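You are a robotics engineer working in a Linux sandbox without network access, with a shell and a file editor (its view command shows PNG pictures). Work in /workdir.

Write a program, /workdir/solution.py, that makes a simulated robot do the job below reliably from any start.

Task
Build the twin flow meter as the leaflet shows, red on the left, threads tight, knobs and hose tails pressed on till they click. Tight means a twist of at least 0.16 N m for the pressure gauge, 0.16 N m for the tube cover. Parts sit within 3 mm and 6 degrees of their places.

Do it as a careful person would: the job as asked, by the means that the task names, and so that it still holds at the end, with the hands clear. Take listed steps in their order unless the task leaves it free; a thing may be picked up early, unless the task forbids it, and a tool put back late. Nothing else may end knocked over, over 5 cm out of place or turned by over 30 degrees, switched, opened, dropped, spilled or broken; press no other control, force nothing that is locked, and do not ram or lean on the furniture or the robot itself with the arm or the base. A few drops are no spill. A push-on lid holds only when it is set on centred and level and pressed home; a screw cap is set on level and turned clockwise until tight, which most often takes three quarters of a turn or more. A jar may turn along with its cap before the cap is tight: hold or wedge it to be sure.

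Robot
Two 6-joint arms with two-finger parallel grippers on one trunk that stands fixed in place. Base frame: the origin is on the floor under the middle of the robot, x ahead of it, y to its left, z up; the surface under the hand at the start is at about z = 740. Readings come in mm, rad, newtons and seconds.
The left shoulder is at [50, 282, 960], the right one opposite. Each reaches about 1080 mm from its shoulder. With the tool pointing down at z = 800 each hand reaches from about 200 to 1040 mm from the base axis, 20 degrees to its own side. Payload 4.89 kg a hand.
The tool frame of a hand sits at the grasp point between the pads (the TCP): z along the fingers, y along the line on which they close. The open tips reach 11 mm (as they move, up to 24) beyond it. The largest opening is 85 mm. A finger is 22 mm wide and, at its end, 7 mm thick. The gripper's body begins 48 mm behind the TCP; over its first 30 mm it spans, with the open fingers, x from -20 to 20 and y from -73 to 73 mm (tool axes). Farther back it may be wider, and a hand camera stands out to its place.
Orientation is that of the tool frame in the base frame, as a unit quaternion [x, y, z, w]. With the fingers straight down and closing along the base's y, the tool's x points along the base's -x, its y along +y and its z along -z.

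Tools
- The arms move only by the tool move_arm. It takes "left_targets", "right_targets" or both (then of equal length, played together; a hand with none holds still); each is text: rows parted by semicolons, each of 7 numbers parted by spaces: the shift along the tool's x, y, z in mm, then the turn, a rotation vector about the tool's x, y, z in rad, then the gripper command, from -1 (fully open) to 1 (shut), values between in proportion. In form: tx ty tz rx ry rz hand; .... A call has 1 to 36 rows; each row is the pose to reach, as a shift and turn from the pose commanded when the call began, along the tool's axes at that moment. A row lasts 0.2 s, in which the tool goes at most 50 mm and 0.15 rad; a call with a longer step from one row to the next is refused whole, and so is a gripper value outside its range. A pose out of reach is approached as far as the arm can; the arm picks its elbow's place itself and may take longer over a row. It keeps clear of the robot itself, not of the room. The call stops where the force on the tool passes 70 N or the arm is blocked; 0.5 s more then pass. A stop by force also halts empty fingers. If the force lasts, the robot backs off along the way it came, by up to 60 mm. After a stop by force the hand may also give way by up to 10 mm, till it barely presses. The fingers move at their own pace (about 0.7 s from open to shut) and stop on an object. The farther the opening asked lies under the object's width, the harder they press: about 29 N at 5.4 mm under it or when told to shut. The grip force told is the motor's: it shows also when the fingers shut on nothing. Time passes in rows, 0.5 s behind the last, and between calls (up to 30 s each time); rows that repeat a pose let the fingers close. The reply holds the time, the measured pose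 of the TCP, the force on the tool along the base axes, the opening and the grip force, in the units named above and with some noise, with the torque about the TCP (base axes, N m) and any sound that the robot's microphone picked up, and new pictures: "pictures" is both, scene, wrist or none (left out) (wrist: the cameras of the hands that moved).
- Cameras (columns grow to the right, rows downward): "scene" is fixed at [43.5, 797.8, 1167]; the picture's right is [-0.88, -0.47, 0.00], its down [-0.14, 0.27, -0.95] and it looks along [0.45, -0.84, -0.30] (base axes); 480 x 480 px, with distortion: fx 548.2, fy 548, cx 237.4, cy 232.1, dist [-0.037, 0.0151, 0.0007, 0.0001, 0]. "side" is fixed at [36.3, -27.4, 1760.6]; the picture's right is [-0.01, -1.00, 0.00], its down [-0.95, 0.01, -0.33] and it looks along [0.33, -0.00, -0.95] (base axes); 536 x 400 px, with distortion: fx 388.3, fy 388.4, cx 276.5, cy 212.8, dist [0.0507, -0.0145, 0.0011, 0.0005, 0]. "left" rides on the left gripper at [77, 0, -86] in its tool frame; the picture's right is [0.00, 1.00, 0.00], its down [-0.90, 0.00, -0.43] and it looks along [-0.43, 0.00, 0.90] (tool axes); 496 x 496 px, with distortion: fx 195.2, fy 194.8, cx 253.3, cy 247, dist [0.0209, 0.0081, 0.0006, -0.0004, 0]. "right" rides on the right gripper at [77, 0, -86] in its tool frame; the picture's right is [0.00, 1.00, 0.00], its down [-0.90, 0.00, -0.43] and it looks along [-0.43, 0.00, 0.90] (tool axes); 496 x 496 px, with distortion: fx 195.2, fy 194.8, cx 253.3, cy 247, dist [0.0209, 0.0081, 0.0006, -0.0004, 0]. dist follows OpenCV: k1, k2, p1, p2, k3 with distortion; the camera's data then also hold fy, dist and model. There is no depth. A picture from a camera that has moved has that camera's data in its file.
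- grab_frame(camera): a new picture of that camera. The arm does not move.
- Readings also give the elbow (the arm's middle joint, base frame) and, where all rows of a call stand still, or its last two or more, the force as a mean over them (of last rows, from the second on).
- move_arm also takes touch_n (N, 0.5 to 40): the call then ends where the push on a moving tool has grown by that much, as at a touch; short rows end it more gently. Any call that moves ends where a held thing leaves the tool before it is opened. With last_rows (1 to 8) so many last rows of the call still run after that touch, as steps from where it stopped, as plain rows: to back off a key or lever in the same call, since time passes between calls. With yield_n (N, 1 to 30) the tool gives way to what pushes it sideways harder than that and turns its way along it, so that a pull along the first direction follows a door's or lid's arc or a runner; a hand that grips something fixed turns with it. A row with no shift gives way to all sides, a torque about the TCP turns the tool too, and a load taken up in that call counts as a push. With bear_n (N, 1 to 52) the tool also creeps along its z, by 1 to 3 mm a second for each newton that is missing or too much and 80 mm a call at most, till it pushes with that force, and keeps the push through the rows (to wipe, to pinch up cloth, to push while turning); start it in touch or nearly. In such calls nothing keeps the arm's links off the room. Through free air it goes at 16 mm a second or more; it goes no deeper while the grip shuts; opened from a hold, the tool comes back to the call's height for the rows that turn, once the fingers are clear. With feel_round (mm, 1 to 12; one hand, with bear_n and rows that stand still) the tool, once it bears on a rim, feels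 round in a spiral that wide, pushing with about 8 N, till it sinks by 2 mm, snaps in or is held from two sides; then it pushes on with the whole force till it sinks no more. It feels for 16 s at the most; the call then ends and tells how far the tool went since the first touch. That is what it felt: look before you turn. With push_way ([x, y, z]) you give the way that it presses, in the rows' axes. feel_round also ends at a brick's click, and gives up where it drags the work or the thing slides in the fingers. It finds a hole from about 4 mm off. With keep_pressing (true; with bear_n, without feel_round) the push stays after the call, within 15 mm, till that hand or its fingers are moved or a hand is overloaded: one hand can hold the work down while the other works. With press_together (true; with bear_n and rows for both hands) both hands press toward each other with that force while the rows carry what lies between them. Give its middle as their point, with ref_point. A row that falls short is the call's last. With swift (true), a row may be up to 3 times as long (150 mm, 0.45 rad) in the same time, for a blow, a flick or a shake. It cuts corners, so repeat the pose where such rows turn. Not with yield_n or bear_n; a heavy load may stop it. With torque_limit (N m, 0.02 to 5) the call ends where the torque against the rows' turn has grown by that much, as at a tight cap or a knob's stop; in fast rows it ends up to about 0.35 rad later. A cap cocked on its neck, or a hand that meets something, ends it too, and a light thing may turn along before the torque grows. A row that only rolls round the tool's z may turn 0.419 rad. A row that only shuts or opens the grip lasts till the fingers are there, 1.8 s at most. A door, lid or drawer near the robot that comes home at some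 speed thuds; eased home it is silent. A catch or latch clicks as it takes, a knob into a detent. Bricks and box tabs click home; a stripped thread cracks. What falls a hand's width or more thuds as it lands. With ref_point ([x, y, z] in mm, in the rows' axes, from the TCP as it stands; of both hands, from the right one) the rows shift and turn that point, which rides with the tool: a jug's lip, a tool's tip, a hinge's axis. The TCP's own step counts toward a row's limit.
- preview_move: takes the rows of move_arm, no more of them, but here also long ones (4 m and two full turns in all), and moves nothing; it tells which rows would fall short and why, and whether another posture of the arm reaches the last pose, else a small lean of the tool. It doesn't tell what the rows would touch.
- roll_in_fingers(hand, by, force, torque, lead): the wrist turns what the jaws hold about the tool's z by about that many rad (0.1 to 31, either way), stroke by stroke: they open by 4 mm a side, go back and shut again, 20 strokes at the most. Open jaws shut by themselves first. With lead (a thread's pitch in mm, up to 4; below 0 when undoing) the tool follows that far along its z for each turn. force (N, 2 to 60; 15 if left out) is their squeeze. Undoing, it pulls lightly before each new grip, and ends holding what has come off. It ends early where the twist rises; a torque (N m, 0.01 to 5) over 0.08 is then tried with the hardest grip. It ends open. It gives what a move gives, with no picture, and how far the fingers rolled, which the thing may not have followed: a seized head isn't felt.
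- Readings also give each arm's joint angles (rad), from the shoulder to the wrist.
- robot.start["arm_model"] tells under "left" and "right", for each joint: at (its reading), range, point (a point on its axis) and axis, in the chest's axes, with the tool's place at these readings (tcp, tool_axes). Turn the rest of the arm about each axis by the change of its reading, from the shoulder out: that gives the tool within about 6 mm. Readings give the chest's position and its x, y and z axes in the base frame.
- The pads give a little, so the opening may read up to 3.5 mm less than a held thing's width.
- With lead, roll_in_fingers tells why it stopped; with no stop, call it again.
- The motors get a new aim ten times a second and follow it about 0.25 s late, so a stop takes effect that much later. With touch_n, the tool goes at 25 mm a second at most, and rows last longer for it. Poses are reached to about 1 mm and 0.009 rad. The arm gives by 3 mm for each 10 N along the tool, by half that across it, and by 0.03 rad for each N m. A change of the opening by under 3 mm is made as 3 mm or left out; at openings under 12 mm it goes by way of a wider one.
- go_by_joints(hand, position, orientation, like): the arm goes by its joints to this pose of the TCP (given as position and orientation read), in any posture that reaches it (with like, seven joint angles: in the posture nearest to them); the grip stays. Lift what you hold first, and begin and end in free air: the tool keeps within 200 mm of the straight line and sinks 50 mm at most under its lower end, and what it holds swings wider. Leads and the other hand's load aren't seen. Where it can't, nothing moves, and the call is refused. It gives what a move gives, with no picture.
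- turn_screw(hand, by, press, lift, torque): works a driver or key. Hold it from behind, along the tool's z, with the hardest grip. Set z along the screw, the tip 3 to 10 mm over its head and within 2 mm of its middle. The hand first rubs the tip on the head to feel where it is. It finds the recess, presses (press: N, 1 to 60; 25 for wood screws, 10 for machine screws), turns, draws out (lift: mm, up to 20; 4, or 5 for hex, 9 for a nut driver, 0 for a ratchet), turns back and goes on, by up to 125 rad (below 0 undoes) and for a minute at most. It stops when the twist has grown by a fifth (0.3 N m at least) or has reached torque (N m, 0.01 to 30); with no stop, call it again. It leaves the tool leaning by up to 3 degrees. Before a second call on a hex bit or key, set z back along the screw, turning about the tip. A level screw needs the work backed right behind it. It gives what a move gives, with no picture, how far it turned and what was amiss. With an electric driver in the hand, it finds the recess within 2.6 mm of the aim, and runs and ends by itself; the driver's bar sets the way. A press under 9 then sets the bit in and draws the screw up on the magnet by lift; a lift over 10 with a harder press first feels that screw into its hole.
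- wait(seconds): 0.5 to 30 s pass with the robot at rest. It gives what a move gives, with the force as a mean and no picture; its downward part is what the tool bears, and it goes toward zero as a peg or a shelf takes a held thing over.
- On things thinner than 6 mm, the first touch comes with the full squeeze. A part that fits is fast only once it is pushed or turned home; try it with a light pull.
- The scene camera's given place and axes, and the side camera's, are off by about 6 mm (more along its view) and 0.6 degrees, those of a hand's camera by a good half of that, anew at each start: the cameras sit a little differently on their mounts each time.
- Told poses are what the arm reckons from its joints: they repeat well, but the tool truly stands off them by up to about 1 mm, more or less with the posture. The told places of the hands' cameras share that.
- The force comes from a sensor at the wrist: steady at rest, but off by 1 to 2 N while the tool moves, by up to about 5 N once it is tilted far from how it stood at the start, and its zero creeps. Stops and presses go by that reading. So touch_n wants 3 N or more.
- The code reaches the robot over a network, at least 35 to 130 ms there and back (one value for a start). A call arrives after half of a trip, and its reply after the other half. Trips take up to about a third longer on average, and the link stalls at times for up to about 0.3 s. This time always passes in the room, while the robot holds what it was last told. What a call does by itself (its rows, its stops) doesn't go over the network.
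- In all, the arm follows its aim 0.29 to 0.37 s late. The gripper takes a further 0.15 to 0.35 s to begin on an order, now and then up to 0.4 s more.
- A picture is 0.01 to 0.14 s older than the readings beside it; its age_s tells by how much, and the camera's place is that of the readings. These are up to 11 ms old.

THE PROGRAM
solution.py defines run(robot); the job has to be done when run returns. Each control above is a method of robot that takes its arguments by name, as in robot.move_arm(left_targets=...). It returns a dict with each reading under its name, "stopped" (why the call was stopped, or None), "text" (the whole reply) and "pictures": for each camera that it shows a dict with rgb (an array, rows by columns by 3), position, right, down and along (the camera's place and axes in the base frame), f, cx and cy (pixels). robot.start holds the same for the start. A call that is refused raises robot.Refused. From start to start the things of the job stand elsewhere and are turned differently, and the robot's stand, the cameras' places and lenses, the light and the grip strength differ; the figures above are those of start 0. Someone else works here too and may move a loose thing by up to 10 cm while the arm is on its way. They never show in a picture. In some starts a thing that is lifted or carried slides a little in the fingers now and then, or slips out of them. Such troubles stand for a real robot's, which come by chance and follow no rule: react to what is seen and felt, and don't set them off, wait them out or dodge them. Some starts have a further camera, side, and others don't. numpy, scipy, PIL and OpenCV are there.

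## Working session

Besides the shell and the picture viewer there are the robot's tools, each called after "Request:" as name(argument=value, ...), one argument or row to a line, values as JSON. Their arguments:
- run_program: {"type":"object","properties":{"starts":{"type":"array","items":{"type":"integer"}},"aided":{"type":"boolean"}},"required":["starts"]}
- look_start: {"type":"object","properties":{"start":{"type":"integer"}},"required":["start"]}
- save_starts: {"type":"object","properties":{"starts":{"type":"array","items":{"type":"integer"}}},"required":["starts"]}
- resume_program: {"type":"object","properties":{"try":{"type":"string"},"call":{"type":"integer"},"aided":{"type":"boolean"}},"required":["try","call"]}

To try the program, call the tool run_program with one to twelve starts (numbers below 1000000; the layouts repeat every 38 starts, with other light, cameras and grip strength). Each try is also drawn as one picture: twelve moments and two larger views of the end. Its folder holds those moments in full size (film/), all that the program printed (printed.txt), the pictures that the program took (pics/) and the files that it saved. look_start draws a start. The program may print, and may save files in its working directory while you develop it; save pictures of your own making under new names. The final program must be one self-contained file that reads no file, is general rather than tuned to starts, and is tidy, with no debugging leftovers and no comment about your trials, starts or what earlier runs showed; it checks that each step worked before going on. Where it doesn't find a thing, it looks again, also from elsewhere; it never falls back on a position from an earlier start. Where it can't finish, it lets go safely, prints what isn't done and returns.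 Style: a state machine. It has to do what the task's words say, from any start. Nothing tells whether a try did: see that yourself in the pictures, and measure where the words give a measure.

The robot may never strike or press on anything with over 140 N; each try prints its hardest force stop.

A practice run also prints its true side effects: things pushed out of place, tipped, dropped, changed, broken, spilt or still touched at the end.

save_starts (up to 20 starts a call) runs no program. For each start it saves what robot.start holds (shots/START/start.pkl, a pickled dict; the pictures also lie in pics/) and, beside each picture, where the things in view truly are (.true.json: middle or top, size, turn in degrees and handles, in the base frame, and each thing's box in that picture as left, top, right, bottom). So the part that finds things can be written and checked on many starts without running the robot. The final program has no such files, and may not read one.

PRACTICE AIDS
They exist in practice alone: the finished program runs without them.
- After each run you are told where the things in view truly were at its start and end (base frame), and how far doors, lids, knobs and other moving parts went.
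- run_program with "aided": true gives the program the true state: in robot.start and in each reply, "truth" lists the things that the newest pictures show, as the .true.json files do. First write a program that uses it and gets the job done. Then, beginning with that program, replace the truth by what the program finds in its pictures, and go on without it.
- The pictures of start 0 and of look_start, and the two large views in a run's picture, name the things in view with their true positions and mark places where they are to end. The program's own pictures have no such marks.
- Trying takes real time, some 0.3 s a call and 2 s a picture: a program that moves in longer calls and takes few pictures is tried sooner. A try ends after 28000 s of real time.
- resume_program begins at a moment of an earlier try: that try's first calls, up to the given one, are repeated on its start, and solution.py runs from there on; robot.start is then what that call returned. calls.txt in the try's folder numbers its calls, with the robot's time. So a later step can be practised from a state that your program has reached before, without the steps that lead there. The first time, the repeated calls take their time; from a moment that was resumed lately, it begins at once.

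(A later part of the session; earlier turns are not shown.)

```bash
cd /workdir; cat > /tmp/m2.py <<'E'
import cv2,glob,os,json,numpy as np,pickle
for s in range(40):
    d=pickle.load(open(f'shots/{s}/start.pkl','rb'))
    print(s,d['left_position'],d['right_position'],d['left_orientation'],d['chest position'],[(k,v['rgb'].shape[:2],v['f'],v['dist'][:2] if 'dist' in v else None,v.get('model')) for k,v in d['pictures'].items()])
for s in range(20,40):
    T={}
    for f in glob.glob(f'shots/{s}/pics/*.true.json'):
        for t in json.load(open(f))['things']:
            T[(t['name'],tuple(t['centre']))]=t
    print('---',s)
    for k in sorted(T):
        t=T[k]
        if 'size' in t and any(w in t['name'] for w in ['flow','float','valve','hose','gauge','filter','cover']): print('  ',t['name'],t['centre'],t['yaw'],t['tilt'])
E
python3 /tmp/m2.py
```

```text
0 [620.7, 246.0, 1074.6] [505.7, -241.8, 1082.5] [0.0, 1.0, 0.0, 0.0] [0.1, -0.0, 960.0] [('scene', (480, 480), 548.2, array([-0.037 ,  0.0151]), 'radial'), ('right', (496, 496), 195.2, array([0.0209, 0.0081]), 'radial'), ('left', (496, 496), 195.2, array([0.0209, 0.0081]), 'radial'), ('side', (400, 536), 388.3, array([ 0.0507, -0.0145]), 'radial')]
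1 [481.9, 409.2, 1012.7] [540.7, -148.1, 1099.4] [0.0, 1.0, 0.0, -0.001] [0.1, 0.0, 959.8] [('scene', (480, 480), 607.9, array([-0.037 ,  0.0151]), 'radial'), ('right', (496, 496), 195.2, array([0.0209, 0.0081]), 'radial'), ('left', (496, 496), 195.2, array([0.0209, 0.0081]), 'radial'), ('side', (400, 536), 553.3, array([ 0.0507, -0.0145]), 'radial')]
2 [483.3, 283.5, 1035.8] [552.8, -93.7, 1029.7] [0.0, 1.0, 0.0, 0.0] [-0.1, 0.1, 960.1] [('scene', (480, 480), 515.5, array([-0.037 ,  0.0151]), 'radial'), ('right', (496, 496), 195.2, array([0.0209, 0.0081]), 'radial'), ('left', (496, 496), 195.2, array([0.0209, 0.0081]), 'radial'), ('side', (400, 536), 473.8, array([ 0.0507, -0.0145]), 'radial')]
3 [670.0, 338.4, 1039.7] [532.5, -175.0, 1085.3] [0.0, 1.0, 0.0, 0.0] [-0.1, 0.1, 960.1] [('scene', (480, 480), 631.0, array([-0.037 ,  0.0151]), 'radial'), ('right', (496, 496), 195.2, array([0.0209, 0.0081]), 'radial'), ('left', (496, 496), 195.2, array([0.0209, 0.0081]), 'radial'), ('side', (400, 536), 561.2, array([ 0.0507, -0.0145]), 'radial')]
4 [607.8, 364.6, 1051.4] [580.5, -170.2, 1087.8] [0.0, 1.0, 0.0, 0.0] [-0.0, -0.1, 959.8] [('scene', (480, 480), 597.4, array([-0.037 ,  0.0151]), 'radial'), ('right', (496, 496), 195.2, array([0.0209, 0.0081]), 'radial'), ('left', (496, 496), 195.2, array([0.0209, 0.0081]), 'radial'), ('side', (400, 536), 430.2, array([ 0.0507, -0.0145]), 'radial')]
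5 [661.8, 326.1, 1046.4] [600.5, -206.5, 1035.8] [0.0, 1.0, 0.0, 0.0] [-0.0, 0.0, 959.9] [('scene', (480, 480), 465.4, array([-0.037 ,  0.0151]), 'radial'), ('right', (496, 496), 195.2, array([0.0209, 0.0081]), 'radial'), ('left', (496, 496), 195.2, array([0.0209, 0.0081]), 'radial'), ('side', (400, 536), 561.2, array([ 0.0507, -0.0145]), 'radial')]
6 [557.2, 61.1, 1056.5] [520.3, -570.9, 1109.0] [-0.001, 1.0, 0.0, 0.0] [0.0, -0.1, 960.0] [('scene', (480, 480), 548.5, array([-0.037 ,  0.0151]), 'radial'), ('right', (496, 496), 195.2, array([0.0209, 0.0081]), 'radial'), ('left', (496, 496), 195.2, array([0.0209, 0.0081]), 'radial'), ('side', (400, 536), 561.2, array([ 0.0507, -0.0145]), 'radial')]
7 [531.7, 178.0, 1008.4] [529.2, -185.1, 1033.6] [0.0, 1.0, 0.0, 0.0] [-0.1, 0.0, 959.9] [('scene', (480, 480), 569.9, array([-0.037 ,  0.0151]), 'radial'), ('right', (496, 496), 195.2, array([0.0209, 0.0081]), 'radial'), ('left', (496, 496), 195.2, array([0.0209, 0.0081]), 'radial'), ('side', (400, 536), 522.5, array([ 0.0507, -0.0145]), 'radial')]
8 [565.2, 204.6, 1045.7] [489.9, -272.0, 1108.3] [0.0, 1.0, 0.0, 0.0] [-0.0, 0.0, 959.9] [('scene', (480, 480), 550.8, array([-0.037 ,  0.0151]), 'radial'), ('right', (496, 496), 195.2, array([0.0209, 0.0081]), 'radial'), ('left', (496, 496), 195.2, array([0.0209, 0.0081]), 'radial'), ('side', (400, 536), 529.0, array([ 0.0507, -0.0145]), 'radial')]
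9 [598.6, 254.8, 1079.6] [532.4, -286.1, 1000.4] [0.0, 1.0, 0.0, -0.001] [-0.1, 0.1, 960.0] [('scene', (480, 480), 631.0, array([-0.037 ,  0.0151]), 'radial'), ('right', (496, 496), 195.2, array([0.0209, 0.0081]), 'radial'), ('left', (496, 496), 195.2, array([0.0209, 0.0081]), 'radial'), ('side', (400, 536), 476.9, array([ 0.0507, -0.0145]), 'radial')]
10 [664.9, 336.7, 1062.5] [605.6, -198.5, 1017.9] [-0.001, 1.0, 0.0, 0.0] [-0.1, 0.0, 960.0] [('scene', (480, 480), 492.6, array([-0.037 ,  0.0151]), 'radial'), ('right', (496, 496), 195.2, array([0.0209, 0.0081]), 'radial'), ('left', (496, 496), 195.2, array([0.0209, 0.0081]), 'radial'), ('side', (400, 536), 403.3, array([ 0.0507, -0.0145]), 'radial')]
11 [621.1, 239.4, 1041.8] [480.6, -288.8, 1019.0] [0.0, 1.0, -0.001, 0.001] [0.2, -0.0, 960.0] [('scene', (480, 480), 594.8, array([-0.037 ,  0.0151]), 'radial'), ('right', (496, 496), 195.2, array([0.0209, 0.0081]), 'radial'), ('left', (496, 496), 195.2, array([0.0209, 0.0081]), 'radial'), ('side', (400, 536), 514.7, array([ 0.0507, -0.0145]), 'radial')]
12 [541.0, 382.6, 1057.0] [685.3, -210.2, 1010.8] [0.0, 1.0, 0.0, -0.001] [-0.1, 0.2, 960.0] [('scene', (480, 480), 602.6, array([-0.037 ,  0.0151]), 'radial'), ('right', (496, 496), 195.2, array([0.0209, 0.0081]), 'radial'), ('left', (496, 496), 195.2, array([0.0209, 0.0081]), 'radial'), ('side', (400, 536), 469.7, array([ 0.0507, -0.0145]), 'radial')]
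13 [617.2, 180.6, 1044.4] [501.1, -365.9, 1006.6] [0.0, 1.0, 0.0, -0.001] [0.1, -0.0, 959.9] [('scene', (480, 480), 534.6, array([-0.037 ,  0.0151]), 'radial'), ('right', (496, 496), 195.2, array([0.0209, 0.0081]), 'radial'), ('left', (496, 496), 195.2, array([0.0209, 0.0081]), 'radial'), ('side', (400, 536), 561.2, array([ 0.0507, -0.0145]), 'radial')]
14 [631.6, 306.2, 1105.8] [539.9, -152.0, 1021.9] [0.0, 1.0, 0.0, 0.0] [-0.0, -0.1, 960.0] [('scene', (480, 480), 462.5, array([-0.037 ,  0.0151]), 'radial'), ('right', (496, 496), 195.2, array([0.0209, 0.0081]), 'radial'), ('left', (496, 496), 195.2, array([0.0209, 0.0081]), 'radial'), ('side', (400, 536), 561.2, array([ 0.0507, -0.0145]), 'radial')]
15 [547.1, 249.9, 1106.6] [576.3, -188.6, 1039.7] [0.0, 1.0, -0.001, 0.0] [0.0, 0.1, 960.1] [('scene', (480, 480), 631.0, array([-0.037 ,  0.0151]), 'radial'), ('right', (496, 496), 195.2, array([0.0209, 0.0081]), 'radial'), ('left', (496, 496), 195.2, array([0.0209, 0.0081]), 'radial'), ('side', (400, 536), 455.1, array([ 0.0507, -0.0145]), 'radial')]
16 [550.5, 105.3, 1061.3] [509.7, -232.9, 1013.1] [0.0, 1.0, 0.0, 0.0] [0.1, -0.0, 959.9] [('scene', (480, 480), 583.0, array([-0.037 ,  0.0151]), 'radial'), ('right', (496, 496), 195.2, array([0.0209, 0.0081]), 'radial'), ('left', (496, 496), 195.2, array([0.0209, 0.0081]), 'radial'), ('side', (400, 536), 528.9, array([ 0.0507, -0.0145]), 'radial')]
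17 [546.0, 125.3, 1068.3] [649.8, -404.6, 1034.2] [0.001, 1.0, 0.0, 0.001] [0.1, 0.1, 960.0] [('scene', (480, 480), 485.1, array([-0.037 ,  0.0151]), 'radial'), ('right', (496, 496), 195.2, array([0.0209, 0.0081]), 'radial'), ('left', (496, 496), 195.2, array([0.0209, 0.0081]), 'radial'), ('side', (400, 536), 546.8, array([ 0.0507, -0.0145]), 'radial')]
18 [531.9, 176.9, 1085.7] [552.0, -329.0, 1104.7] [0.0, 1.0, 0.0, 0.0] [-0.2, -0.1, 959.9] [('scene', (480, 480), 608.1, array([-0.037 ,  0.0151]), 'radial'), ('right', (496, 496), 195.2, array([0.0209, 0.0081]), 'radial'), ('left', (496, 496), 195.2, array([0.0209, 0.0081]), 'radial'), ('side', (400, 536), 374.4, array([ 0.0507, -0.0145]), 'radial')]
19 [554.6, 80.4, 1061.3] [616.3, -419.5, 1105.9] [0.0, 1.0, -0.001, 0.0] [0.0, 0.1, 960.1] [('scene', (480, 480), 609.7, array([-0.037 ,  0.0151]), 'radial'), ('right', (496, 496), 195.2, array([0.0209, 0.0081]), 'radial'), ('left', (496, 496), 195.2, array([0.0209, 0.0081]), 'radial'), ('side', (400, 536), 561.2, array([ 0.0507, -0.0145]), 'radial')]
20 [641.7, 411.5, 1096.3] [616.9, -148.8, 1037.1] [0.001, 1.0, 0.0, 0.0] [0.0, 0.0, 960.0] [('scene', (480, 480), 499.0, array([-0.037 ,  0.0151]), 'radial'), ('right', (496, 496), 195.2, array([0.0209, 0.0081]), 'radial'), ('left', (496, 496), 195.2, array([0.0209, 0.0081]), 'radial'), ('side', (400, 536), 399.1, array([ 0.0507, -0.0145]), 'radial')]
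21 [559.7, 39.8, 1091.3] [518.2, -378.1, 1083.4] [-0.001, 1.0, 0.001, 0.001] [0.0, -0.0, 959.9] [('scene', (480, 480), 631.0, array([-0.037 ,  0.0151]), 'radial'), ('right', (496, 496), 195.2, array([0.0209, 0.0081]), 'radial'), ('left', (496, 496), 195.2, array([0.0209, 0.0081]), 'radial'), ('side', (400, 536), 451.2, array([ 0.0507, -0.0145]), 'radial')]
22 [557.8, 55.8, 1049.0] [525.6, -392.4, 1004.0] [0.0, 1.0, 0.0, 0.0] [-0.1, 0.1, 960.0] [('scene', (480, 480), 573.6, array([-0.037 ,  0.0151]), 'radial'), ('right', (496, 496), 195.2, array([0.0209, 0.0081]), 'radial'), ('left', (496, 496), 195.2, array([0.0209, 0.0081]), 'radial'), ('side', (400, 536), 520.3, array([ 0.0507, -0.0145]), 'radial')]
23 [591.4, 206.9, 1095.6] [484.9, -281.7, 1050.5] [-0.002, 1.0, -0.002, 0.0] [0.1, -0.1, 960.0] [('scene', (480, 480), 610.9, array([-0.037 ,  0.0151]), 'radial'), ('right', (496, 496), 195.2, array([0.0209, 0.0081]), 'radial'), ('left', (496, 496), 195.2, array([0.0209, 0.0081]), 'radial'), ('side', (400, 536), 561.2, array([ 0.0507, -0.0145]), 'radial')]
24 [550.8, 105.3, 1047.4] [639.0, -382.9, 1082.9] [-0.001, 1.0, 0.0, 0.0] [-0.1, -0.2, 960.0] [('scene', (480, 480), 631.0, array([-0.037 ,  0.0151]), 'radial'), ('right', (496, 496), 195.2, array([0.0209, 0.0081]), 'radial'), ('left', (496, 496), 195.2, array([0.0209, 0.0081]), 'radial'), ('side', (400, 536), 431.4, array([ 0.0507, -0.0145]), 'radial')]
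25 [593.2, 110.6, 1098.0] [600.7, -302.7, 1003.1] [0.0, 1.0, 0.0, 0.0] [0.2, -0.0, 960.0] [('scene', (480, 480), 544.8, array([-0.037 ,  0.0151]), 'radial'), ('right', (496, 496), 195.2, array([0.0209, 0.0081]), 'radial'), ('left', (496, 496), 195.2, array([0.0209, 0.0081]), 'radial'), ('side', (400, 536), 490.6, array([ 0.0507, -0.0145]), 'radial')]
26 [546.8, 123.1, 1084.0] [623.4, -400.5, 1012.0] [0.0, 1.0, 0.0, 0.0] [0.1, -0.1, 960.1] [('scene', (480, 480), 519.8, array([-0.037 ,  0.0151]), 'radial'), ('right', (496, 496), 195.2, array([0.0209, 0.0081]), 'radial'), ('left', (496, 496), 195.2, array([0.0209, 0.0081]), 'radial'), ('side', (400, 536), 561.2, array([ 0.0507, -0.0145]), 'radial')]
27 [584.1, 134.3, 1109.4] [513.1, -412.1, 1064.6] [0.0, 1.0, 0.0, 0.0] [0.1, 0.1, 960.1] [('scene', (480, 480), 621.1, array([-0.037 ,  0.0151]), 'radial'), ('right', (496, 496), 195.2, array([0.0209, 0.0081]), 'radial'), ('left', (496, 496), 195.2, array([0.0209, 0.0081]), 'radial'), ('side', (400, 536), 386.5, array([ 0.0507, -0.0145]), 'radial')]
28 [587.7, 186.2, 1069.5] [622.7, -268.9, 1101.4] [0.001, 1.0, 0.0, 0.0] [-0.1, 0.1, 959.9] [('scene', (480, 480), 559.4, array([-0.037 ,  0.0151]), 'radial'), ('right', (496, 496), 195.2, array([0.0209, 0.0081]), 'radial'), ('left', (496, 496), 195.2, array([0.0209, 0.0081]), 'radial'), ('side', (400, 536), 501.1, array([ 0.0507, -0.0145]), 'radial')]
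29 [514.8, 221.4, 1049.7] [516.5, -218.8, 1015.5] [0.001, 1.0, 0.001, -0.001] [-0.0, -0.0, 960.1] [('scene', (480, 480), 622.7, array([-0.037 ,  0.0151]), 'radial'), ('right', (496, 496), 195.2, array([0.0209, 0.0081]), 'radial'), ('left', (496, 496), 195.2, array([0.0209, 0.0081]), 'radial'), ('side', (400, 536), 561.2, array([ 0.0507, -0.0145]), 'radial')]
30 [560.2, 15.8, 1021.6] [648.1, -448.8, 1079.0] [0.0, 1.0, 0.0, 0.0] [0.0, -0.0, 959.9] [('scene', (480, 480), 421.1, array([-0.037 ,  0.0151]), 'radial'), ('right', (496, 496), 195.2, array([0.0209, 0.0081]), 'radial'), ('left', (496, 496), 195.2, array([0.0209, 0.0081]), 'radial'), ('side', (400, 536), 415.5, array([ 0.0507, -0.0145]), 'radial')]
31 [537.9, 157.9, 1072.4] [550.6, -281.2, 1003.2] [0.0, 1.0, 0.0, 0.0] [-0.1, 0.2, 960.0] [('scene', (480, 480), 551.2, array([-0.037 ,  0.0151]), 'radial'), ('right', (496, 496), 195.2, array([0.0209, 0.0081]), 'radial'), ('left', (496, 496), 195.2, array([0.0209, 0.0081]), 'radial'), ('side', (400, 536), 561.2, array([ 0.0507, -0.0145]), 'radial')]
32 [537.8, 255.8, 1040.2] [708.1, -366.7, 1040.6] [0.0, 1.0, 0.0, 0.0] [0.1, 0.2, 960.0] [('scene', (480, 480), 631.0, array([-0.037 ,  0.0151]), 'radial'), ('right', (496, 496), 195.2, array([0.0209, 0.0081]), 'radial'), ('left', (496, 496), 195.2, array([0.0209, 0.0081]), 'radial'), ('side', (400, 536), 433.5, array([ 0.0507, -0.0145]), 'radial')]
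33 [566.4, 221.9, 1096.2] [687.2, -393.0, 1061.6] [0.0, 1.0, -0.001, 0.0] [-0.0, -0.1, 960.2] [('scene', (480, 480), 566.6, array([-0.037 ,  0.0151]), 'radial'), ('right', (496, 496), 195.2, array([0.0209, 0.0081]), 'radial'), ('left', (496, 496), 195.2, array([0.0209, 0.0081]), 'radial'), ('side', (400, 536), 533.2, array([ 0.0507, -0.0145]), 'radial')]
34 [600.4, 352.0, 1023.9] [556.1, -245.5, 1050.2] [0.0, 1.0, 0.0, 0.0] [-0.1, 0.0, 960.1] [('scene', (480, 480), 455.0, array([-0.037 ,  0.0151]), 'radial'), ('right', (496, 496), 195.2, array([0.0209, 0.0081]), 'radial'), ('left', (496, 496), 195.2, array([0.0209, 0.0081]), 'radial'), ('side', (400, 536), 555.2, array([ 0.0507, -0.0145]), 'radial')]
35 [534.6, 169.2, 1003.8] [524.2, -198.1, 1082.0] [0.0, 1.0, 0.0, 0.0] [-0.1, 0.1, 960.0] [('scene', (480, 480), 613.0, array([-0.037 ,  0.0151]), 'radial'), ('right', (496, 496), 195.2, array([0.0209, 0.0081]), 'radial'), ('left', (496, 496), 195.2, array([0.0209, 0.0081]), 'radial'), ('side', (400, 536), 548.1, array([ 0.0507, -0.0145]), 'radial')]
36 [584.7, 544.9, 1095.5] [590.2, -75.4, 1040.9] [0.0, 1.0, 0.0, 0.0] [0.1, -0.0, 960.0] [('scene', (480, 480), 497.3, array([-0.037 ,  0.0151]), 'radial'), ('right', (496, 496), 195.2, array([0.0209, 0.0081]), 'radial'), ('left', (496, 496), 195.2, array([0.0209, 0.0081]), 'radial'), ('side', (400, 536), 543.4, array([ 0.0507, -0.0145]), 'radial')]
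37 [669.8, 379.1, 1010.3] [617.8, -158.1, 1070.5] [0.0, 1.0, 0.0, 0.0] [0.1, -0.1, 960.0] [('scene', (480, 480), 483.6, array([-0.037 ,  0.0151]), 'radial'), ('right', (496, 496), 195.2, array([0.0209, 0.0081]), 'radial'), ('left', (496, 496), 195.2, array([0.0209, 0.0081]), 'radial'), ('side', (400, 536), 497.3, array([ 0.0507, -0.0145]), 'radial')]
38 [507.8, 236.8, 1018.6] [603.2, -280.5, 1053.5] [0.0, 1.0, 0.0, 0.001] [0.2, 0.0, 959.9] [('scene', (480, 480), 577.8, array([-0.037 ,  0.0151]), 'radial'), ('right', (496, 496), 195.2, array([0.0209, 0.0081]), 'radial'), ('left', (496, 496), 195.2, array([0.0209, 0.0081]), 'radial'), ('side', (400, 536), 430.6, array([ 0.0507, -0.0145]), 'radial')]
39 [586.2, 382.1, 1054.9] [544.9, -131.2, 1077.2] [0.0, 1.0, 0.0, 0.0] [-0.1, -0.1, 960.0] [('scene', (480, 480), 584.2, array([-0.037 ,  0.0151]), 'radial'), ('right', (496, 496), 195.2, array([0.0209, 0.0081]), 'radial'), ('left', (496, 496), 195.2, array([0.0209, 0.0081]), 'radial'), ('side', (400, 536), 518.0, array([ 0.0507, -0.0145]), 'radial')]
--- 20
   flow meter leaflet [642.0, 50.0, 873.0] -90.0 0
   flow tube [498.0, -60.0, 792.0] -90.0 0
   flow tube [498.0, 160.0, 792.0] -90.0 0
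   green float [278.0, 252.0, 749.0] -123.0 0
   green valve knob [319.0, 199.0, 759.0] 7.0 0
   hose tail [411.0, -168.0, 754.0] -14.0 92
   hose tail [496.0, 201.0, 758.0] 152.0 90
   pressure gauge [487.0, -5.0, 771.0] -179.0 0
   red float [415.0, -85.0, 759.0] -81.0 0
   red valve knob [340.0, -98.0, 759.0] -97.0 0
   sintered filter [279.0, 80.0, 749.0] -13.0 0
   tube cover [377.0, 268.0, 764.0] 98.0 91
   tube cover [490.0, -125.0, 801.0] -90.0 0
--- 21
   flow meter leaflet [642.0, -100.0, 873.0] -90.0 0
   flow tube [498.0, -210.0, 792.0] -90.0 0
   flow tube [498.0, 10.0, 792.0] -90.0 0
   green float [296.0, -33.0, 759.0] -17.0 0
   green valve knob [322.0, 120.0, 755.0] -126.0 34
   hose tail [392.0, 64.0, 758.0] 117.0 90
   hose tail [475.0, -138.0, 758.0] 8.0 90
   pressure gauge [319.0, 56.0, 771.0] -165.0 0
   red float [412.0, -244.0, 759.0] -133.0 0
   red valve knob [337.0, -264.0, 759.0] -90.0 0
   sintered filter [274.0, -205.0, 749.0] 176.0 0
   tube cover [490.0, -275.0, 801.0] -90.0 0
   tube cover [490.0, 75.0, 801.0] -90.0 0
--- 22
   flow meter leaflet [592.0, -50.0, 873.0] -90.0 0
   flow tube [448.0, -160.0, 792.0] -90.0 0
   flow tube [448.0, 60.0, 792.0] -90.0 0
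   green float [224.0, 161.0, 749.0] -35.0 0
   green valve knob [254.0, 108.0, 759.0] 65.0 0
   hose tail [352.0, -219.0, 758.0] -149.0 90
   hose tail [404.0, 20.0, 758.0] -94.0 90
   pressure gauge [333.0, 143.0, 771.0] 128.0 0
   red float [245.0, -160.0, 759.0] 23.0 0
   red valve knob [222.0, -279.0, 754.0] -1.0 25
   sintered filter [453.0, -110.0, 759.0] -159.0 0
   tube cover [300.0, -241.0, 768.0] 121.0 91
   tube cover [440.0, 125.0, 801.0] -90.0 0
--- 23
   flow tube [448.0, -110.0, 792.0] -90.0 0
   flow tube [448.0, 110.0, 792.0] -90.0 0
   green float [222.0, -88.0, 749.0] 161.0 0
   green valve knob [248.0, 220.0, 754.0] -64.0 33
   hose tail [346.0, -147.0, 758.0] -128.0 90
   hose tail [380.0, 143.0, 775.0] -90.0 0
   pressure gauge [435.0, -24.0, 771.0] 10.0 0
   red float [221.0, 10.0, 745.0] 89.0 90
   red valve knob [240.0, -158.0, 759.0] -60.0 0
   sintered filter [296.0, -133.0, 759.0] 130.0 0
   tube cover [440.0, -175.0, 801.0] -90.0 0
   tube cover [440.0, 175.0, 801.0] -90.0 0
--- 24
   flow meter leaflet [592.0, -50.0, 873.0] -90.0 0
   flow tube [448.0, -160.0, 792.0] -90.0 0
   flow tube [448.0, 60.0, 792.0] -90.0 0
   green float [314.0, 91.0, 759.0] 97.0 0
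   green valve knob [224.0, 114.0, 754.0] -80.0 29
   hose tail [322.0, -215.0, 758.0] 0.0 90
   hose tail [420.0, 110.0, 758.0] -35.0 90
   pressure gauge [445.0, -50.0, 775.0] -90.0 0
   red float [410.0, -115.0, 759.0] -19.0 0
   red valve knob [225.0, -199.0, 754.0] 152.0 33
   sintered filter [221.0, -59.0, 749.0] 33.0 0
   tube cover [249.0, 195.0, 769.0] -79.0 91
   tube cover [440.0, -225.0, 801.0] -90.0 0
--- 25
   flow meter leaflet [642.0, 0.0, 873.0] -90.0 0
   flow tube [498.0, -110.0, 792.0] -90.0 0
   flow tube [498.0, 110.0, 792.0] -90.0 0
   green float [385.0, 130.0, 759.0] 74.0 0
   green valve knob [368.0, 199.0, 759.0] 78.0 0
   hose tail [430.0, 143.0, 775.0] -90.0 0
   hose tail [466.0, -61.0, 758.0] -57.0 90
   pressure gauge [495.0, 0.0, 775.0] -90.0 0
   red float [298.0, -214.0, 745.0] -174.0 90
   red valve knob [383.0, -160.0, 759.0] -99.0 0
   sintered filter [268.0, -146.0, 749.0] -94.0 0
   tube cover [458.0, -190.0, 768.0] 174.0 91
   tube cover [490.0, 175.0, 801.0] -90.0 0
--- 26
   flow meter leaflet [592.0, -50.0, 873.0] -90.0 0
   flow tube [448.0, -160.0, 792.0] -90.0 0
   flow tube [448.0, 60.0, 792.0] -90.0 0
   green float [439.0, 3.0, 759.0] -97.0 0
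   green valve knob [223.0, 138.0, 754.0] 52.0 26
   hose tail [291.0, 134.0, 758.0] 6.0 90
   hose tail [349.0, -195.0, 758.0] 174.0 90
   pressure gauge [445.0, -50.0, 775.0] -90.0 0
   red float [242.0, -130.0, 759.0] -34.0 0
   red valve knob [387.0, -251.0, 759.0] -175.0 0
   sintered filter [355.0, 107.0, 759.0] 140.0 0
   tube cover [440.0, -225.0, 801.0] -90.0 0
   tube cover [440.0, 125.0, 801.0] -90.0 0
--- 27
   flow tube [448.0, -160.0, 792.0] -90.0 0
   flow tube [448.0, 60.0, 792.0] -90.0 0
   green float [311.0, 169.0, 745.0] -178.0 90
   green valve knob [259.0, 124.0, 759.0] -101.0 0
   hose tail [423.0, -210.0, 759.0] 145.0 90
   hose tail [443.0, 17.0, 758.0] 154.0 90
   pressure gauge [445.0, -50.0, 775.0] -90.0 0
   red float [228.0, -219.0, 749.0] 92.0 0
   red valve knob [226.0, -166.0, 755.0] -146.0 35
   sintered filter [229.0, -64.0, 749.0] 114.0 0
   tube cover [238.0, 187.0, 768.0] 67.0 90
   tube cover [293.0, -245.0, 769.0] 13.0 91
--- 28
   flow meter leaflet [642.0, 50.0, 873.0] -90.0 0
   flow tube [498.0, -60.0, 792.0] -90.0 0
   flow tube [498.0, 160.0, 792.0] -90.0 0
   green float [491.0, 115.0, 759.0] 128.0 0
   green valve knob [276.0, 231.0, 755.0] 76.0 35
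   hose tail [432.0, 307.0, 758.0] 17.0 90
   hose tail [481.0, -12.0, 758.0] 26.0 90
   pressure gauge [495.0, 50.0, 775.0] -90.0 0
   red float [282.0, -169.0, 749.0] 168.0 0
   red valve knob [334.0, -105.0, 759.0] -77.0 0
   sintered filter [474.0, -92.0, 759.0] -79.0 0
   tube cover [411.0, -138.0, 769.0] 102.0 91
   tube cover [490.0, 225.0, 801.0] -90.0 0
--- 29
   flow meter leaflet [592.0, -50.0, 873.0] -90.0 0
   flow tube [448.0, -160.0, 792.0] -90.0 0
   flow tube [448.0, 60.0, 792.0] -90.0 0
   green float [398.0, 168.0, 745.0] 3.0 90
   green valve knob [241.0, 170.0, 754.0] -54.0 30
   hose tail [333.0, 96.0, 758.0] -85.0 90
   hose tail [425.0, -190.0, 758.0] -28.0 90
   pressure gauge [441.0, -75.0, 771.0] -134.0 0
   red float [221.0, -29.0, 749.0] 69.0 0
   red valve knob [352.0, -198.0, 759.0] 118.0 0
   sintered filter [293.0, 174.0, 749.0] 69.0 0
   tube cover [234.0, -139.0, 768.0] 119.0 80
   tube cover [440.0, 125.0, 801.0] -90.0 0
--- 30
   flow meter leaflet [642.0, -100.0, 873.0] -90.0 0
   flow tube [498.0, -210.0, 792.0] -90.0 0
   flow tube [498.0, 10.0, 792.0] -90.0 0
   green valve knob [324.0, 66.0, 759.0] -61.0 0
   hose tail [429.0, -301.0, 758.0] -121.0 90
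   hose tail [485.0, -32.0, 758.0] -2.0 90
   pressure gauge [495.0, -100.0, 775.0] -90.0 0
   red float [340.0, -248.0, 759.0] 31.0 0
   red valve knob [287.0, -209.0, 759.0] 25.0 0
   sintered filter [501.0, -161.0, 759.0] 68.0 0
   tube cover [422.0, 92.0, 768.0] -58.0 90
   tube cover [490.0, -275.0, 801.0] -90.0 0
--- 31
   flow tube [548.0, -160.0, 792.0] -90.0 0
   flow tube [548.0, 60.0, 792.0] -90.0 0
   green float [529.0, 96.0, 759.0] -89.0 0
   green valve knob [398.0, 143.0, 759.0] 56.0 0
   hose tail [466.0, 170.0, 749.0] 79.0 90
   hose tail [487.0, -226.0, 758.0] 64.0 90
   pressure gauge [330.0, 33.0, 761.0] 12.0 24
   red float [559.0, -298.0, 759.0] 10.0 0
   red valve knob [396.0, -200.0, 759.0] 159.0 0
   sintered filter [547.0, -19.0, 759.0] -94.0 0
   tube cover [536.0, 162.0, 768.0] 66.0 91
   tube cover [540.0, -225.0, 801.0] -90.0 0
--- 32
   flow tube [548.0, -60.0, 792.0] -90.0 0
   flow tube [548.0, 160.0, 792.0] -90.0 0
   green float [322.0, 160.0, 745.0] 89.0 90
   green valve knob [415.0, 220.0, 759.0] 17.0 0
   hose tail [441.0, -97.0, 758.0] 4.0 90
   hose tail [460.0, 297.0, 758.0] 116.0 90
   pressure gauge [545.0, 79.0, 771.0] 47.0 0
   red float [453.0, -142.0, 759.0] 89.0 0
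   red valve knob [323.0, 1.0, 754.0] 58.0 27
   sintered filter [323.0, -125.0, 745.0] 94.0 90
   tube cover [335.0, 268.0, 763.0] -90.0 89
   tube cover [550.0, -164.0, 769.0] -127.0 91
--- 33
   flow tube [548.0, -160.0, 792.0] -90.0 0
   flow tube [548.0, 60.0, 792.0] -90.0 0
   green float [549.0, 99.0, 759.0] 177.0 0
   green valve knob [371.0, 92.0, 759.0] 90.0 0
   hose tail [442.0, -191.0, 758.0] 168.0 90
   hose tail [480.0, 93.0, 775.0] -90.0 0
   pressure gauge [546.0, -21.0, 771.0] -55.0 0
   red float [313.0, -123.0, 749.0] 107.0 0
   red valve knob [410.0, -239.0, 759.0] 3.0 0
   sintered filter [411.0, 89.0, 759.0] -64.0 0
   tube cover [484.0, 175.0, 769.0] -65.0 91
   tube cover [514.0, -247.0, 769.0] -52.0 91
--- 34
   flow tube [498.0, -110.0, 792.0] -90.0 0
   flow tube [498.0, 110.0, 792.0] -90.0 0
   green float [278.0, -16.0, 749.0] -149.0 0
   green valve knob [331.0, 159.0, 759.0] -39.0 0
   hose tail [389.0, -151.0, 758.0] 1.0 90
   hose tail [488.0, 32.0, 758.0] 38.0 90
   pressure gauge [419.0, 175.0, 771.0] -1.0 0
   red float [463.0, -135.0, 759.0] 74.0 0
   red valve knob [274.0, -219.0, 749.0] 22.0 0
   sintered filter [382.0, 309.0, 759.0] 99.0 0
   tube cover [490.0, 175.0, 801.0] -90.0 0
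   tube cover [512.0, -265.0, 769.0] 56.0 91
--- 35
   flow tube [448.0, -160.0, 792.0] -90.0 0
   flow tube [448.0, 60.0, 792.0] -90.0 0
   green float [247.0, -46.0, 759.0] -13.0 0
   green valve knob [242.0, 112.0, 759.0] 129.0 0
   hose tail [348.0, 100.0, 758.0] -83.0 90
   hose tail [455.0, -274.0, 754.0] -15.0 92
   pressure gauge [445.0, -50.0, 775.0] -90.0 0
   red float [419.0, -102.0, 759.0] -53.0 0
   red valve knob [254.0, -193.0, 759.0] -58.0 0
   sintered filter [364.0, 215.0, 759.0] -36.0 0
   tube cover [354.0, 150.0, 769.0] -177.0 91
   tube cover [387.0, -237.0, 768.0] 51.0 90
--- 36
   flow meter leaflet [642.0, 100.0, 873.0] -90.0 0
   flow tube [498.0, -10.0, 792.0] -90.0 0
   flow tube [498.0, 210.0, 792.0] -90.0 0
   green float [383.0, 393.0, 759.0] -152.0 0
   green valve knob [307.0, 294.0, 759.0] -50.0 0
   hose tail [410.0, 314.0, 749.0] -79.0 90
   hose tail [417.0, -62.0, 758.0] -26.0 90
   pressure gauge [480.0, 125.0, 771.0] 93.0 0
   red float [299.0, 77.0, 759.0] 57.0 0
   red valve knob [272.0, -8.0, 749.0] -152.0 0
   sintered filter [329.0, 243.0, 759.0] 159.0 0
   tube cover [315.0, -88.0, 768.0] 110.0 90
   tube cover [470.0, 300.0, 768.0] -65.0 90
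--- 37
   flow tube [598.0, -60.0, 792.0] -90.0 0
   flow tube [598.0, 160.0, 792.0] -90.0 0
   green float [488.0, 360.0, 759.0] 159.0 0
   green valve knob [387.0, 170.0, 759.0] -62.0 0
   hose tail [505.0, 198.0, 758.0] 101.0 90
   hose tail [613.0, -114.0, 758.0] -70.0 90
   pressure gauge [415.0, 265.0, 765.0] 53.0 35
   red float [428.0, -85.0, 759.0] 26.0 0
   red valve knob [389.0, -126.0, 759.0] -175.0 0
   sintered filter [451.0, -130.0, 759.0] 35.0 0
   tube cover [526.0, 265.0, 769.0] -42.0 91
   tube cover [604.0, 13.0, 769.0] -136.0 91
--- 38
   flow tube [448.0, -160.0, 792.0] -90.0 0
   flow tube [448.0, 60.0, 792.0] -90.0 0
   green float [262.0, 120.0, 759.0] -111.0 0
   green valve knob [238.0, 8.0, 759.0] 107.0 0
   hose tail [354.0, 96.0, 758.0] 136.0 90
   hose tail [437.0, -96.0, 758.0] -70.0 90
   pressure gauge [451.0, 4.0, 771.0] -7.0 0
   red float [211.0, -204.0, 749.0] -134.0 0
   red valve knob [317.0, -209.0, 759.0] -118.0 0
   sintered filter [298.0, 166.0, 749.0] -59.0 0
   tube cover [235.0, -68.0, 768.0] 26.0 90
   tube cover [440.0, 125.0, 801.0] -90.0 0
--- 39
   flow tube [498.0, -10.0, 792.0] -90.0 0
   flow tube [498.0, 210.0, 792.0] -90.0 0
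   green float [457.0, 405.0, 759.0] -134.0 0
   green valve knob [273.0, 208.0, 754.0] -138.0 27
   hose tail [376.0, 256.0, 758.0] 51.0 90
   hose tail [398.0, -48.0, 758.0] 112.0 90
   pressure gauge [498.0, 47.0, 771.0] -42.0 0
   red float [295.0, 55.0, 759.0] -91.0 0
   red valve knob [276.0, 18.0, 755.0] 178.0 34
   sintered filter [279.0, 148.0, 749.0] -150.0 0
   tube cover [490.0, -75.0, 801.0] -90.0 0
   tube cover [490.0, 275.0, 801.0] -90.0 0
```

```bash
mkdir -p /workdir/dev && cd /workdir && cat > dev/base.py <<'E'
import numpy as np, pickle, cv2, math
from scipy.spatial.transform import Rotation as Rot, Slerp

def unit(v):
    v=np.asarray(v,float); return v/np.linalg.norm(v)
def frame(z,x):
    z=unit(z); x=np.asarray(x,float); x=unit(x-z*(x@z))
    return np.column_stack([x,np.cross(z,x),z])
def down(yaw):
    "tool pointing down, camera side toward the heading yaw (deg)"
    a=math.radians(yaw)
    return frame([0,0,-1],[math.cos(a),math.sin(a),0])
class Bot:
    def __init__(s,robot):
        s.r=robot; s.last=robot.start; s.grip={'left':-1,'right':-1}; s.n=0
    def pose(s,h):
        return np.array(s.last[h+'_position']),Rot.from_quat(s.last[h+'_orientation']).as_matrix()
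    def rows(s,h,p,R,step=45,rstep=0.14,grip=None):
        p0,R0=s.pose(h)
        d=R0.T@(np.asarray(p,float)-p0); w=Rot.from_matrix(R0.T@R).as_rotvec()
        n=max(1,int(math.ceil(max(np.linalg.norm(d)/step,np.linalg.norm(w)/rstep))))
        g=s.grip[h] if grip is None else grip
        return [list(d*k/n)+list(w*k/n)+[g] for k in range(1,n+1)]
    def send(s,h,rows,**kw):
        t=';'.join(' '.join('%.4f'%v for v in r) for r in rows)
        s.last=s.r.move_arm(**{h+'_targets':t},**kw); s.grip[h]=rows[-1][6]
        return s.last
    def go(s,h,p,R,step=45,rstep=0.14,grip=None,**kw):
        while True:
            rows=s.rows(h,p,R,step,rstep,grip)
            r=s.send(h,rows[:36],**kw)
            if len(rows)<=36 or r['stopped']: break
        q,Q=s.pose(h)
        print('go',h,np.round(p,1),'err',np.round(q-p,2),np.round(Rot.from_matrix(Q@R.T).as_rotvec(),4),r['stopped'],'t',r['time_s'],r[h+'_joint angles'])
        return r
    def width(s,h,w,**kw):
        return s.send(h,[[0]*6+[max(-1,min(1,1-2*w/85))]],**kw)
    def snap(s,h,name=None):
        r=s.r.grab_frame(camera=h)
        pic=r['pictures'][h]
        s.n+=1
        pickle.dump({k:v for k,v in r.items()},open('snap_%03d_%s.pkl'%(s.n,name or h),'wb'))
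        return r
E
cat > solution.py <<'E'
import sys,os
sys.path.insert(0,'/workdir/dev')
from base import *
def run(robot):
    print(os.getcwd())
    b=Bot(robot)
    b.go('right',[450,-450,1050],down(180))
    b.go('left',[420,150,1020],down(180))
    b.go('left',[400,-50,960],down(180)); r=b.snap('left'); print(r['text']); print(r.keys())
    b.go('left',[400,-50,960],down(90))
    b.go('left',[400,-50,960],down(0)); b.snap('left')
    # camera above the fingers, looking at the leaflet
    n=unit([-265,0,193]); up=unit([193,0,265]); c=np.array([592,-50,873.])
    R=frame(-n,up)
    for v,dist in ((70,130),(0,135),(-50,150)):
        for u in (140,45,-45,-140):
            cam=c+up*v+n*dist+[0,u,0]
            p=cam-R@[77,0,-86]
            if p[2]<870: 
                cam=cam+[0,0,870-p[2]]; p=cam-R@[77,0,-86]
            b.go('left',p,R); b.snap('left')
    b.go('left',[400,-50,960],down(0))
E
```

```text
(no output)
```

Request:
run_program(
  starts=[0],
  aided=true,
)

```text
start 0: the program ran to its end; ended at 34 s after 32 calls; force stops 0; side effects: none; picture: runs/003_start0/film.png
truly, at the start (base frame, mm): sintered filter middle [298.0, 166.0, 749.0], turned -59.0 degrees; flow tube middle [448.0, 60.0, 792.0], turned -90.0 degrees; flow tube middle [448.0, -160.0, 792.0], turned -90.0 degrees; green float middle [262.0, 120.0, 759.0], turned -111.0 degrees; pressure gauge middle [451.0, 4.0, 771.0], turned -7.0 degrees; tube cover middle [440.0, 125.0, 801.0], turned -90.0 degrees; red valve knob middle [317.0, -209.0, 759.0], turned -118.0 degrees; hose tail middle [354.0, 96.0, 758.0], turned 136.0 degrees; tube cover middle [235.0, -68.0, 768.0], turned 26.0 degrees; green valve knob middle [238.0, 8.0, 759.0], turned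 107.0 degrees; hose tail middle [437.0, -96.0, 758.0], turned -70.0 degrees; room light switch middle [686.0, 270.0, 1148.0], turned to 8.0 degrees (shut -8.0, open 8.0); light wall switch middle [686.0, 70.0, 1148.0], turned to 8.0 degrees (shut -8.0, open 8.0); torch leaflet middle [592.0, 385.0, 873.0], turned -90.0 degrees; wire liner middle [440.0, 280.0, 794.0], turned -90.0 degrees; flow meter leaflet middle [592.0, -50.0, 873.0], turned -90.0 degrees
truly, at the end (base frame, mm): sintered filter middle [298.0, 166.0, 749.0], turned -59.0 degrees; flow tube middle [448.0, 60.0, 792.0], turned -90.0 degrees; red float middle [211.0, -204.0, 749.0], turned -134.0 degrees; flow tube middle [448.0, -160.0, 792.0], turned -90.0 degrees; green float middle [262.0, 120.0, 759.0], turned -111.0 degrees; pressure gauge middle [451.0, 4.0, 771.0], turned -7.0 degrees; tube cover middle [440.0, 125.0, 801.0], turned -90.0 degrees; red valve knob middle [317.0, -209.0, 759.0], turned -118.0 degrees; hose tail middle [354.0, 96.0, 758.0], turned 136.0 degrees; tube cover middle [235.0, -68.0, 768.0], turned 26.0 degrees; green valve knob middle [238.0, 8.0, 759.0], turned 107.0 degrees; hose tail middle [437.0, -96.0, 758.0], turned -70.0 degrees; flow meter block middle [330.0, -50.0, 783.0], turned -90.0 degrees; flow meter leaflet middle [592.0, -50.0, 873.0], turned -90.0 degrees; retaining knob middle [323.0, -423.0, 836.0], turned -90.0 degrees; retaining knob middle [323.0, -507.0, 836.0], turned -90.0 degrees
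truly, parts that move: room light switch turns from -8 (shut) to 8 (open) degrees: 8 at the start, 8 to 8 on the way, 8 at the end; light wall switch turns from -8 (shut) to 8 (open) degrees: 8 at the start, 8 to 8 on the way, 8 at the end
/workdir/runs/003_start0
go right [ 450 -450 1050] err [0.1 0.3 0. ] [ 0.004 -0.002  0.   ] None t 1.8 [-0.428, -0.279, 0.0, 2.046, 1.766, 1.567, -0.428]
go left [ 420  150 1020] err [-0.6  0.5  0. ] [ 0.002 -0.002  0.   ] None t 3.8 [0.342, -0.105, 0.0, 1.988, 1.887, 1.573, 0.342]
go left [400 -50 960] err [-0.2  0.3 -0.3] [ 0.004 -0.     0.   ] None t 5.6 [0.712, 0.265, 0.0, 1.749, 2.011, 1.573, 0.712]
taken
dict_keys(['stopped', 'text', 'taken', 'truth', 'pictures'])
go left [400 -50 960] err [ 0.2 -0.7  0.5] [-0.0042  0.0014  0.0014] None t 8.9 [0.71, 0.262, 0.0, 1.752, 2.016, 1.566, -0.86]
go left [400 -50 960] err [ 0.1 -0.2 -0.3] [0. 0. 0.] None t 12.1 [0.712, 0.264, 0.0, 1.752, 2.016, 1.571, -2.429]
go left [552.3  90.  893.2] err [ 0.79 -0.1  -0.15] [-0.0062  0.0033 -0.0054] None t 14.4 [0.527, 0.534, 0.0, 2.238, 3.641, 1.983, -2.808]
go left [552.3  -5.  893.2] err [ 0.29 -0.3  -0.35] [ 0.0071 -0.003   0.0081] None t 15.9 [0.703, 0.616, 0.0, 2.026, 3.449, 2.131, -2.679]
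go left [552.3 -95.  893.2] err [-1.01 -0.3   0.35] [ 0.0036  0.0033 -0.0027] None t 17.2 [0.822, 0.7, 0.0, 1.808, 3.255, 2.203, -2.578]
go left [ 552.3 -190.   893.2] err [-0.11  0.4   0.25] [-0.0027  0.0006  0.0009] None t 18.7 [0.918, 0.82, 0.0, 1.538, 3.053, 2.267, -2.484]
go left [507.1  90.  870. ] err [ 1.14  0.2  -0.2 ] [-0.0062 -0.0012 -0.0054] None t 21.0 [0.586, 0.574, 0.0, 2.321, 3.751, 2.028, -2.768]
go left [507.1  -5.  870. ] err [-0.16 -0.1  -0.8 ] [ 0.0044 -0.0039  0.0045] None t 22.5 [0.764, 0.637, 0.0, 2.105, 3.524, 2.171, -2.628]
go left [507.1 -95.  870. ] err [-0.46 -0.1   0.1 ] [-0.      0.0033  0.0045] None t 24.0 [0.881, 0.71, 0.0, 1.88, 3.302, 2.244, -2.515]
go left [ 507.1 -190.   870. ] err [ 0.44  0.1  -0.6 ] [ 0.      0.006  -0.0045] None t 25.5 [0.974, 0.82, 0.0, 1.611, 3.087, 2.297, -2.429]
go left [465.5  90.  870. ] err [-0.3  0.2  0.1] [-0.0044 -0.003  -0.0045] None t 27.8 [0.653, 0.55, 0.0, 2.395, 3.78, 2.08, -2.719]
go left [465.5  -5.  870. ] err [ 0.1 -0.2 -0.6] [ 0.0018 -0.003   0.0054] None t 29.3 [0.827, 0.606, 0.0, 2.171, 3.526, 2.213, -2.573]
go left [465.5 -95.  870. ] err [-0.4 -0.1 -0.5] [ 0.0009 -0.003   0.0027] None t 30.6 [0.942, 0.684, 0.0, 1.941, 3.302, 2.288, -2.459]
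go left [ 465.5 -190.   870. ] err [0.2 0.5 0.7] [ 0.0018 -0.0012 -0.0036] None t 32.1 [1.03, 0.789, 0.0, 1.672, 3.081, 2.335, -2.374]
go left [400 -50 960] err [ 0.1 -0.4 -0.3] [-0.004 -0.002  0.004] None t 34.4 [0.71, 0.262, 0.0, 1.754, 2.021, 1.569, -2.428]
```

```bash
cd /workdir/runs/003_start0; ls . pics film; cat calls.txt | head; python3 -c "
import pickle,glob,cv2,numpy as np
fs=sorted(glob.glob('snap*'))
ims=[pickle.load(open(f,'rb'))['pictures']['left']['rgb'][:,:,::-1] for f in fs]
d=pickle.load(open(fs[0],'rb')); print(d['truth']); print({k:v for k,v in d['pictures']['left'].items() if k!='rgb'})
cv2.imwrite('/tmp/a.png',np.hstack([cv2.resize(i[:340],None,fx=2,fy=2,interpolation=cv2.INTER_CUBIC) for i in ims[:2]]))
cv2.imwrite('/tmp/b.png',np.vstack([np.hstack([i[:340] for i in ims[k:k+4]]) for k in (2,6,10)]))
"
```

```text
.:
calls.txt
film
film.png
pics
printed.txt
snap_001_left.pkl
snap_002_left.pkl
snap_003_left.pkl
snap_004_left.pkl
snap_005_left.pkl
snap_006_left.pkl
snap_007_left.pkl
snap_008_left.pkl
snap_009_left.pkl
snap_010_left.pkl
snap_011_left.pkl
snap_012_left.pkl
snap_013_left.pkl
snap_014_left.pkl
solution.py

film:
00_0s.png
01_6s.png
02_6s.png
03_12s.png
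04_17s.png
05_17s.png
06_23s.png
07_23s.png
08_28s.png
09_34s.png
10_34s.png
11_34s.png

pics:
000_left.json
000_left.png
000_right.json
000_right.png
000_scene.json
000_scene.png
000_side.json
000_side.png
005_left.json
005_left.png
009_left.json
009_left.png
011_left.json
011_left.png
013_left.json
013_left.png
016_left.json
016_left.png
018_left.json
018_left.png
020_left.json
020_left.png
023_left.json
023_left.png
025_left.json
025_left.png
027_left.json
027_left.png
030_left.json
030_left.png
032_left.json
032_left.png
034_left.json
034_left.png
036_left.json
036_left.png
1 1.8 s move_arm
2 3.8 s move_arm
3 5.6 s move_arm
4 5.7 s grab_frame
5 8.9 s move_arm
6 12.1 s move_arm
7 12.2 s grab_frame
8 14.4 s move_arm
9 14.5 s grab_frame
10 15.9 s move_arm
[{'name': 'sintered filter', 'centre': [298.0, 166.0, 749.0], 'size': [11.0, 11.0, 18.0], 'yaw': -59.0, 'tilt': 0, 'foot_top_z': [740.0, 758.0]}, {'name': 'flow tube', 'centre': [448.0, 60.0, 792.0], 'size': [18.0, 18.0, 85.0], 'yaw': -90.0, 'tilt': 0, 'foot_top_z': [750.0, 835.0]}, {'name': 'red float', 'centre': [211.0, -204.0, 749.0], 'size': [10.0, 10.0, 18.0], 'yaw': -134.0, 'tilt': 0, 'foot_top_z': [740.0, 758.0]}, {'name': 'flow tube', 'centre': [448.0, -160.0, 792.0], 'size': [18.0, 18.0, 85.0], 'yaw': -90.0, 'tilt': 0, 'foot_top_z': [750.0, 835.0]}, {'name': 'green float', 'centre': [262.0, 120.0, 759.0], 'size': [10.0, 10.0, 18.0], 'yaw': -111.0, 'tilt': 0, 'foot_top_z': [750.0, 768.0]}, {'name': 'pressure gauge', 'centre': [451.0, 4.0, 771.0], 'size': [50.0, 50.0, 42.0], 'yaw': -7.0, 'tilt': 0, 'foot_top_z': [750.0, 792.0]}, {'name': 'tube cover', 'centre': [440.0, 125.0, 801.0], 'size': [39.0, 39.0, 103.0], 'yaw': -90.0, 'tilt': 0, 'foot_top_z': [750.0, 853.0]}, {'name': 'red valve knob', 'centre': [317.0,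 -209.0, 759.0], 'size': [27.0, 27.0, 18.0], 'yaw': -118.0, 'tilt': 0, 'foot_top_z': [750.0, 768.0]}, {'name': 'hose tail', 'centre': [354.0, 96.0, 758.0], 'size': [16.0, 19.0, 46.0], 'yaw': 136.0, 'tilt': 90, 'foot_top_z': [750.0, 766.0]}, {'name': 'tube cover', 'centre': [235.0, -68.0, 768.0], 'size': [39.0, 39.0, 103.0], 'yaw': 26.0, 'tilt': 90, 'foot_top_z': [749.0, 788.0]}, {'name': 'green valve knob', 'centre': [238.0, 8.0, 759.0], 'size': [27.0, 27.0, 18.0], 'yaw': 107.0, 'tilt': 0, 'foot_top_z': [750.0, 768.0]}, {'name': 'hose tail', 'centre': [437.0, -96.0, 758.0], 'size': [16.0, 19.0, 46.0], 'yaw': -70.0, 'tilt': 90, 'foot_top_z': [750.0, 766.0]}, {'name': 'flow meter block', 'centre': [330.0, -50.0, 783.0], 'size': [210.0, 115.0, 66.0], 'yaw': -90.0, 'tilt': 0, 'foot_top_z': [750.0, 816.0]}, {'name': 'flow meter leaflet', 'centre': [592.0, -50.0, 873.0], 'size': [420.0, 193.0, 265.0], 'yaw': -90.0, 'tilt': 0, 'foot_top_z': [740.0, 1005.0]}, {'name': 'retaining knob', 'centre': [323.0, -423.0, 836.0], 'size': [30.0, 30.0, 28.0], 'yaw': -90.0, 'tilt': 0, 'foot_top_z': [822.0, 850.0]}, {'name': 'retaining knob', 'centre': [323.0, -507.0, 836.0], 'size': [30.0, 30.0, 28.0], 'yaw': -90.0, 'tilt': 0, 'foot_top_z': [822.0, 850.0]}]
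{'position': array([ 322.8,  -50.7, 1045.2]), 'right': array([-2.e-04,  1.e+00,  6.e-04]), 'down': array([ 9.032e-01, -1.000e-04,  4.293e-01]), 'along': array([ 4.293e-01,  6.000e-04, -9.032e-01]), 'f': 195.2, 'cx': 253.3, 'cy': 247.0, 'fy': 194.8, 'dist': array([ 0.0209,  0.0081,  0.0006, -0.0004,  0.    ]), 'model': 'radial', 'age_s': 0.017}
```

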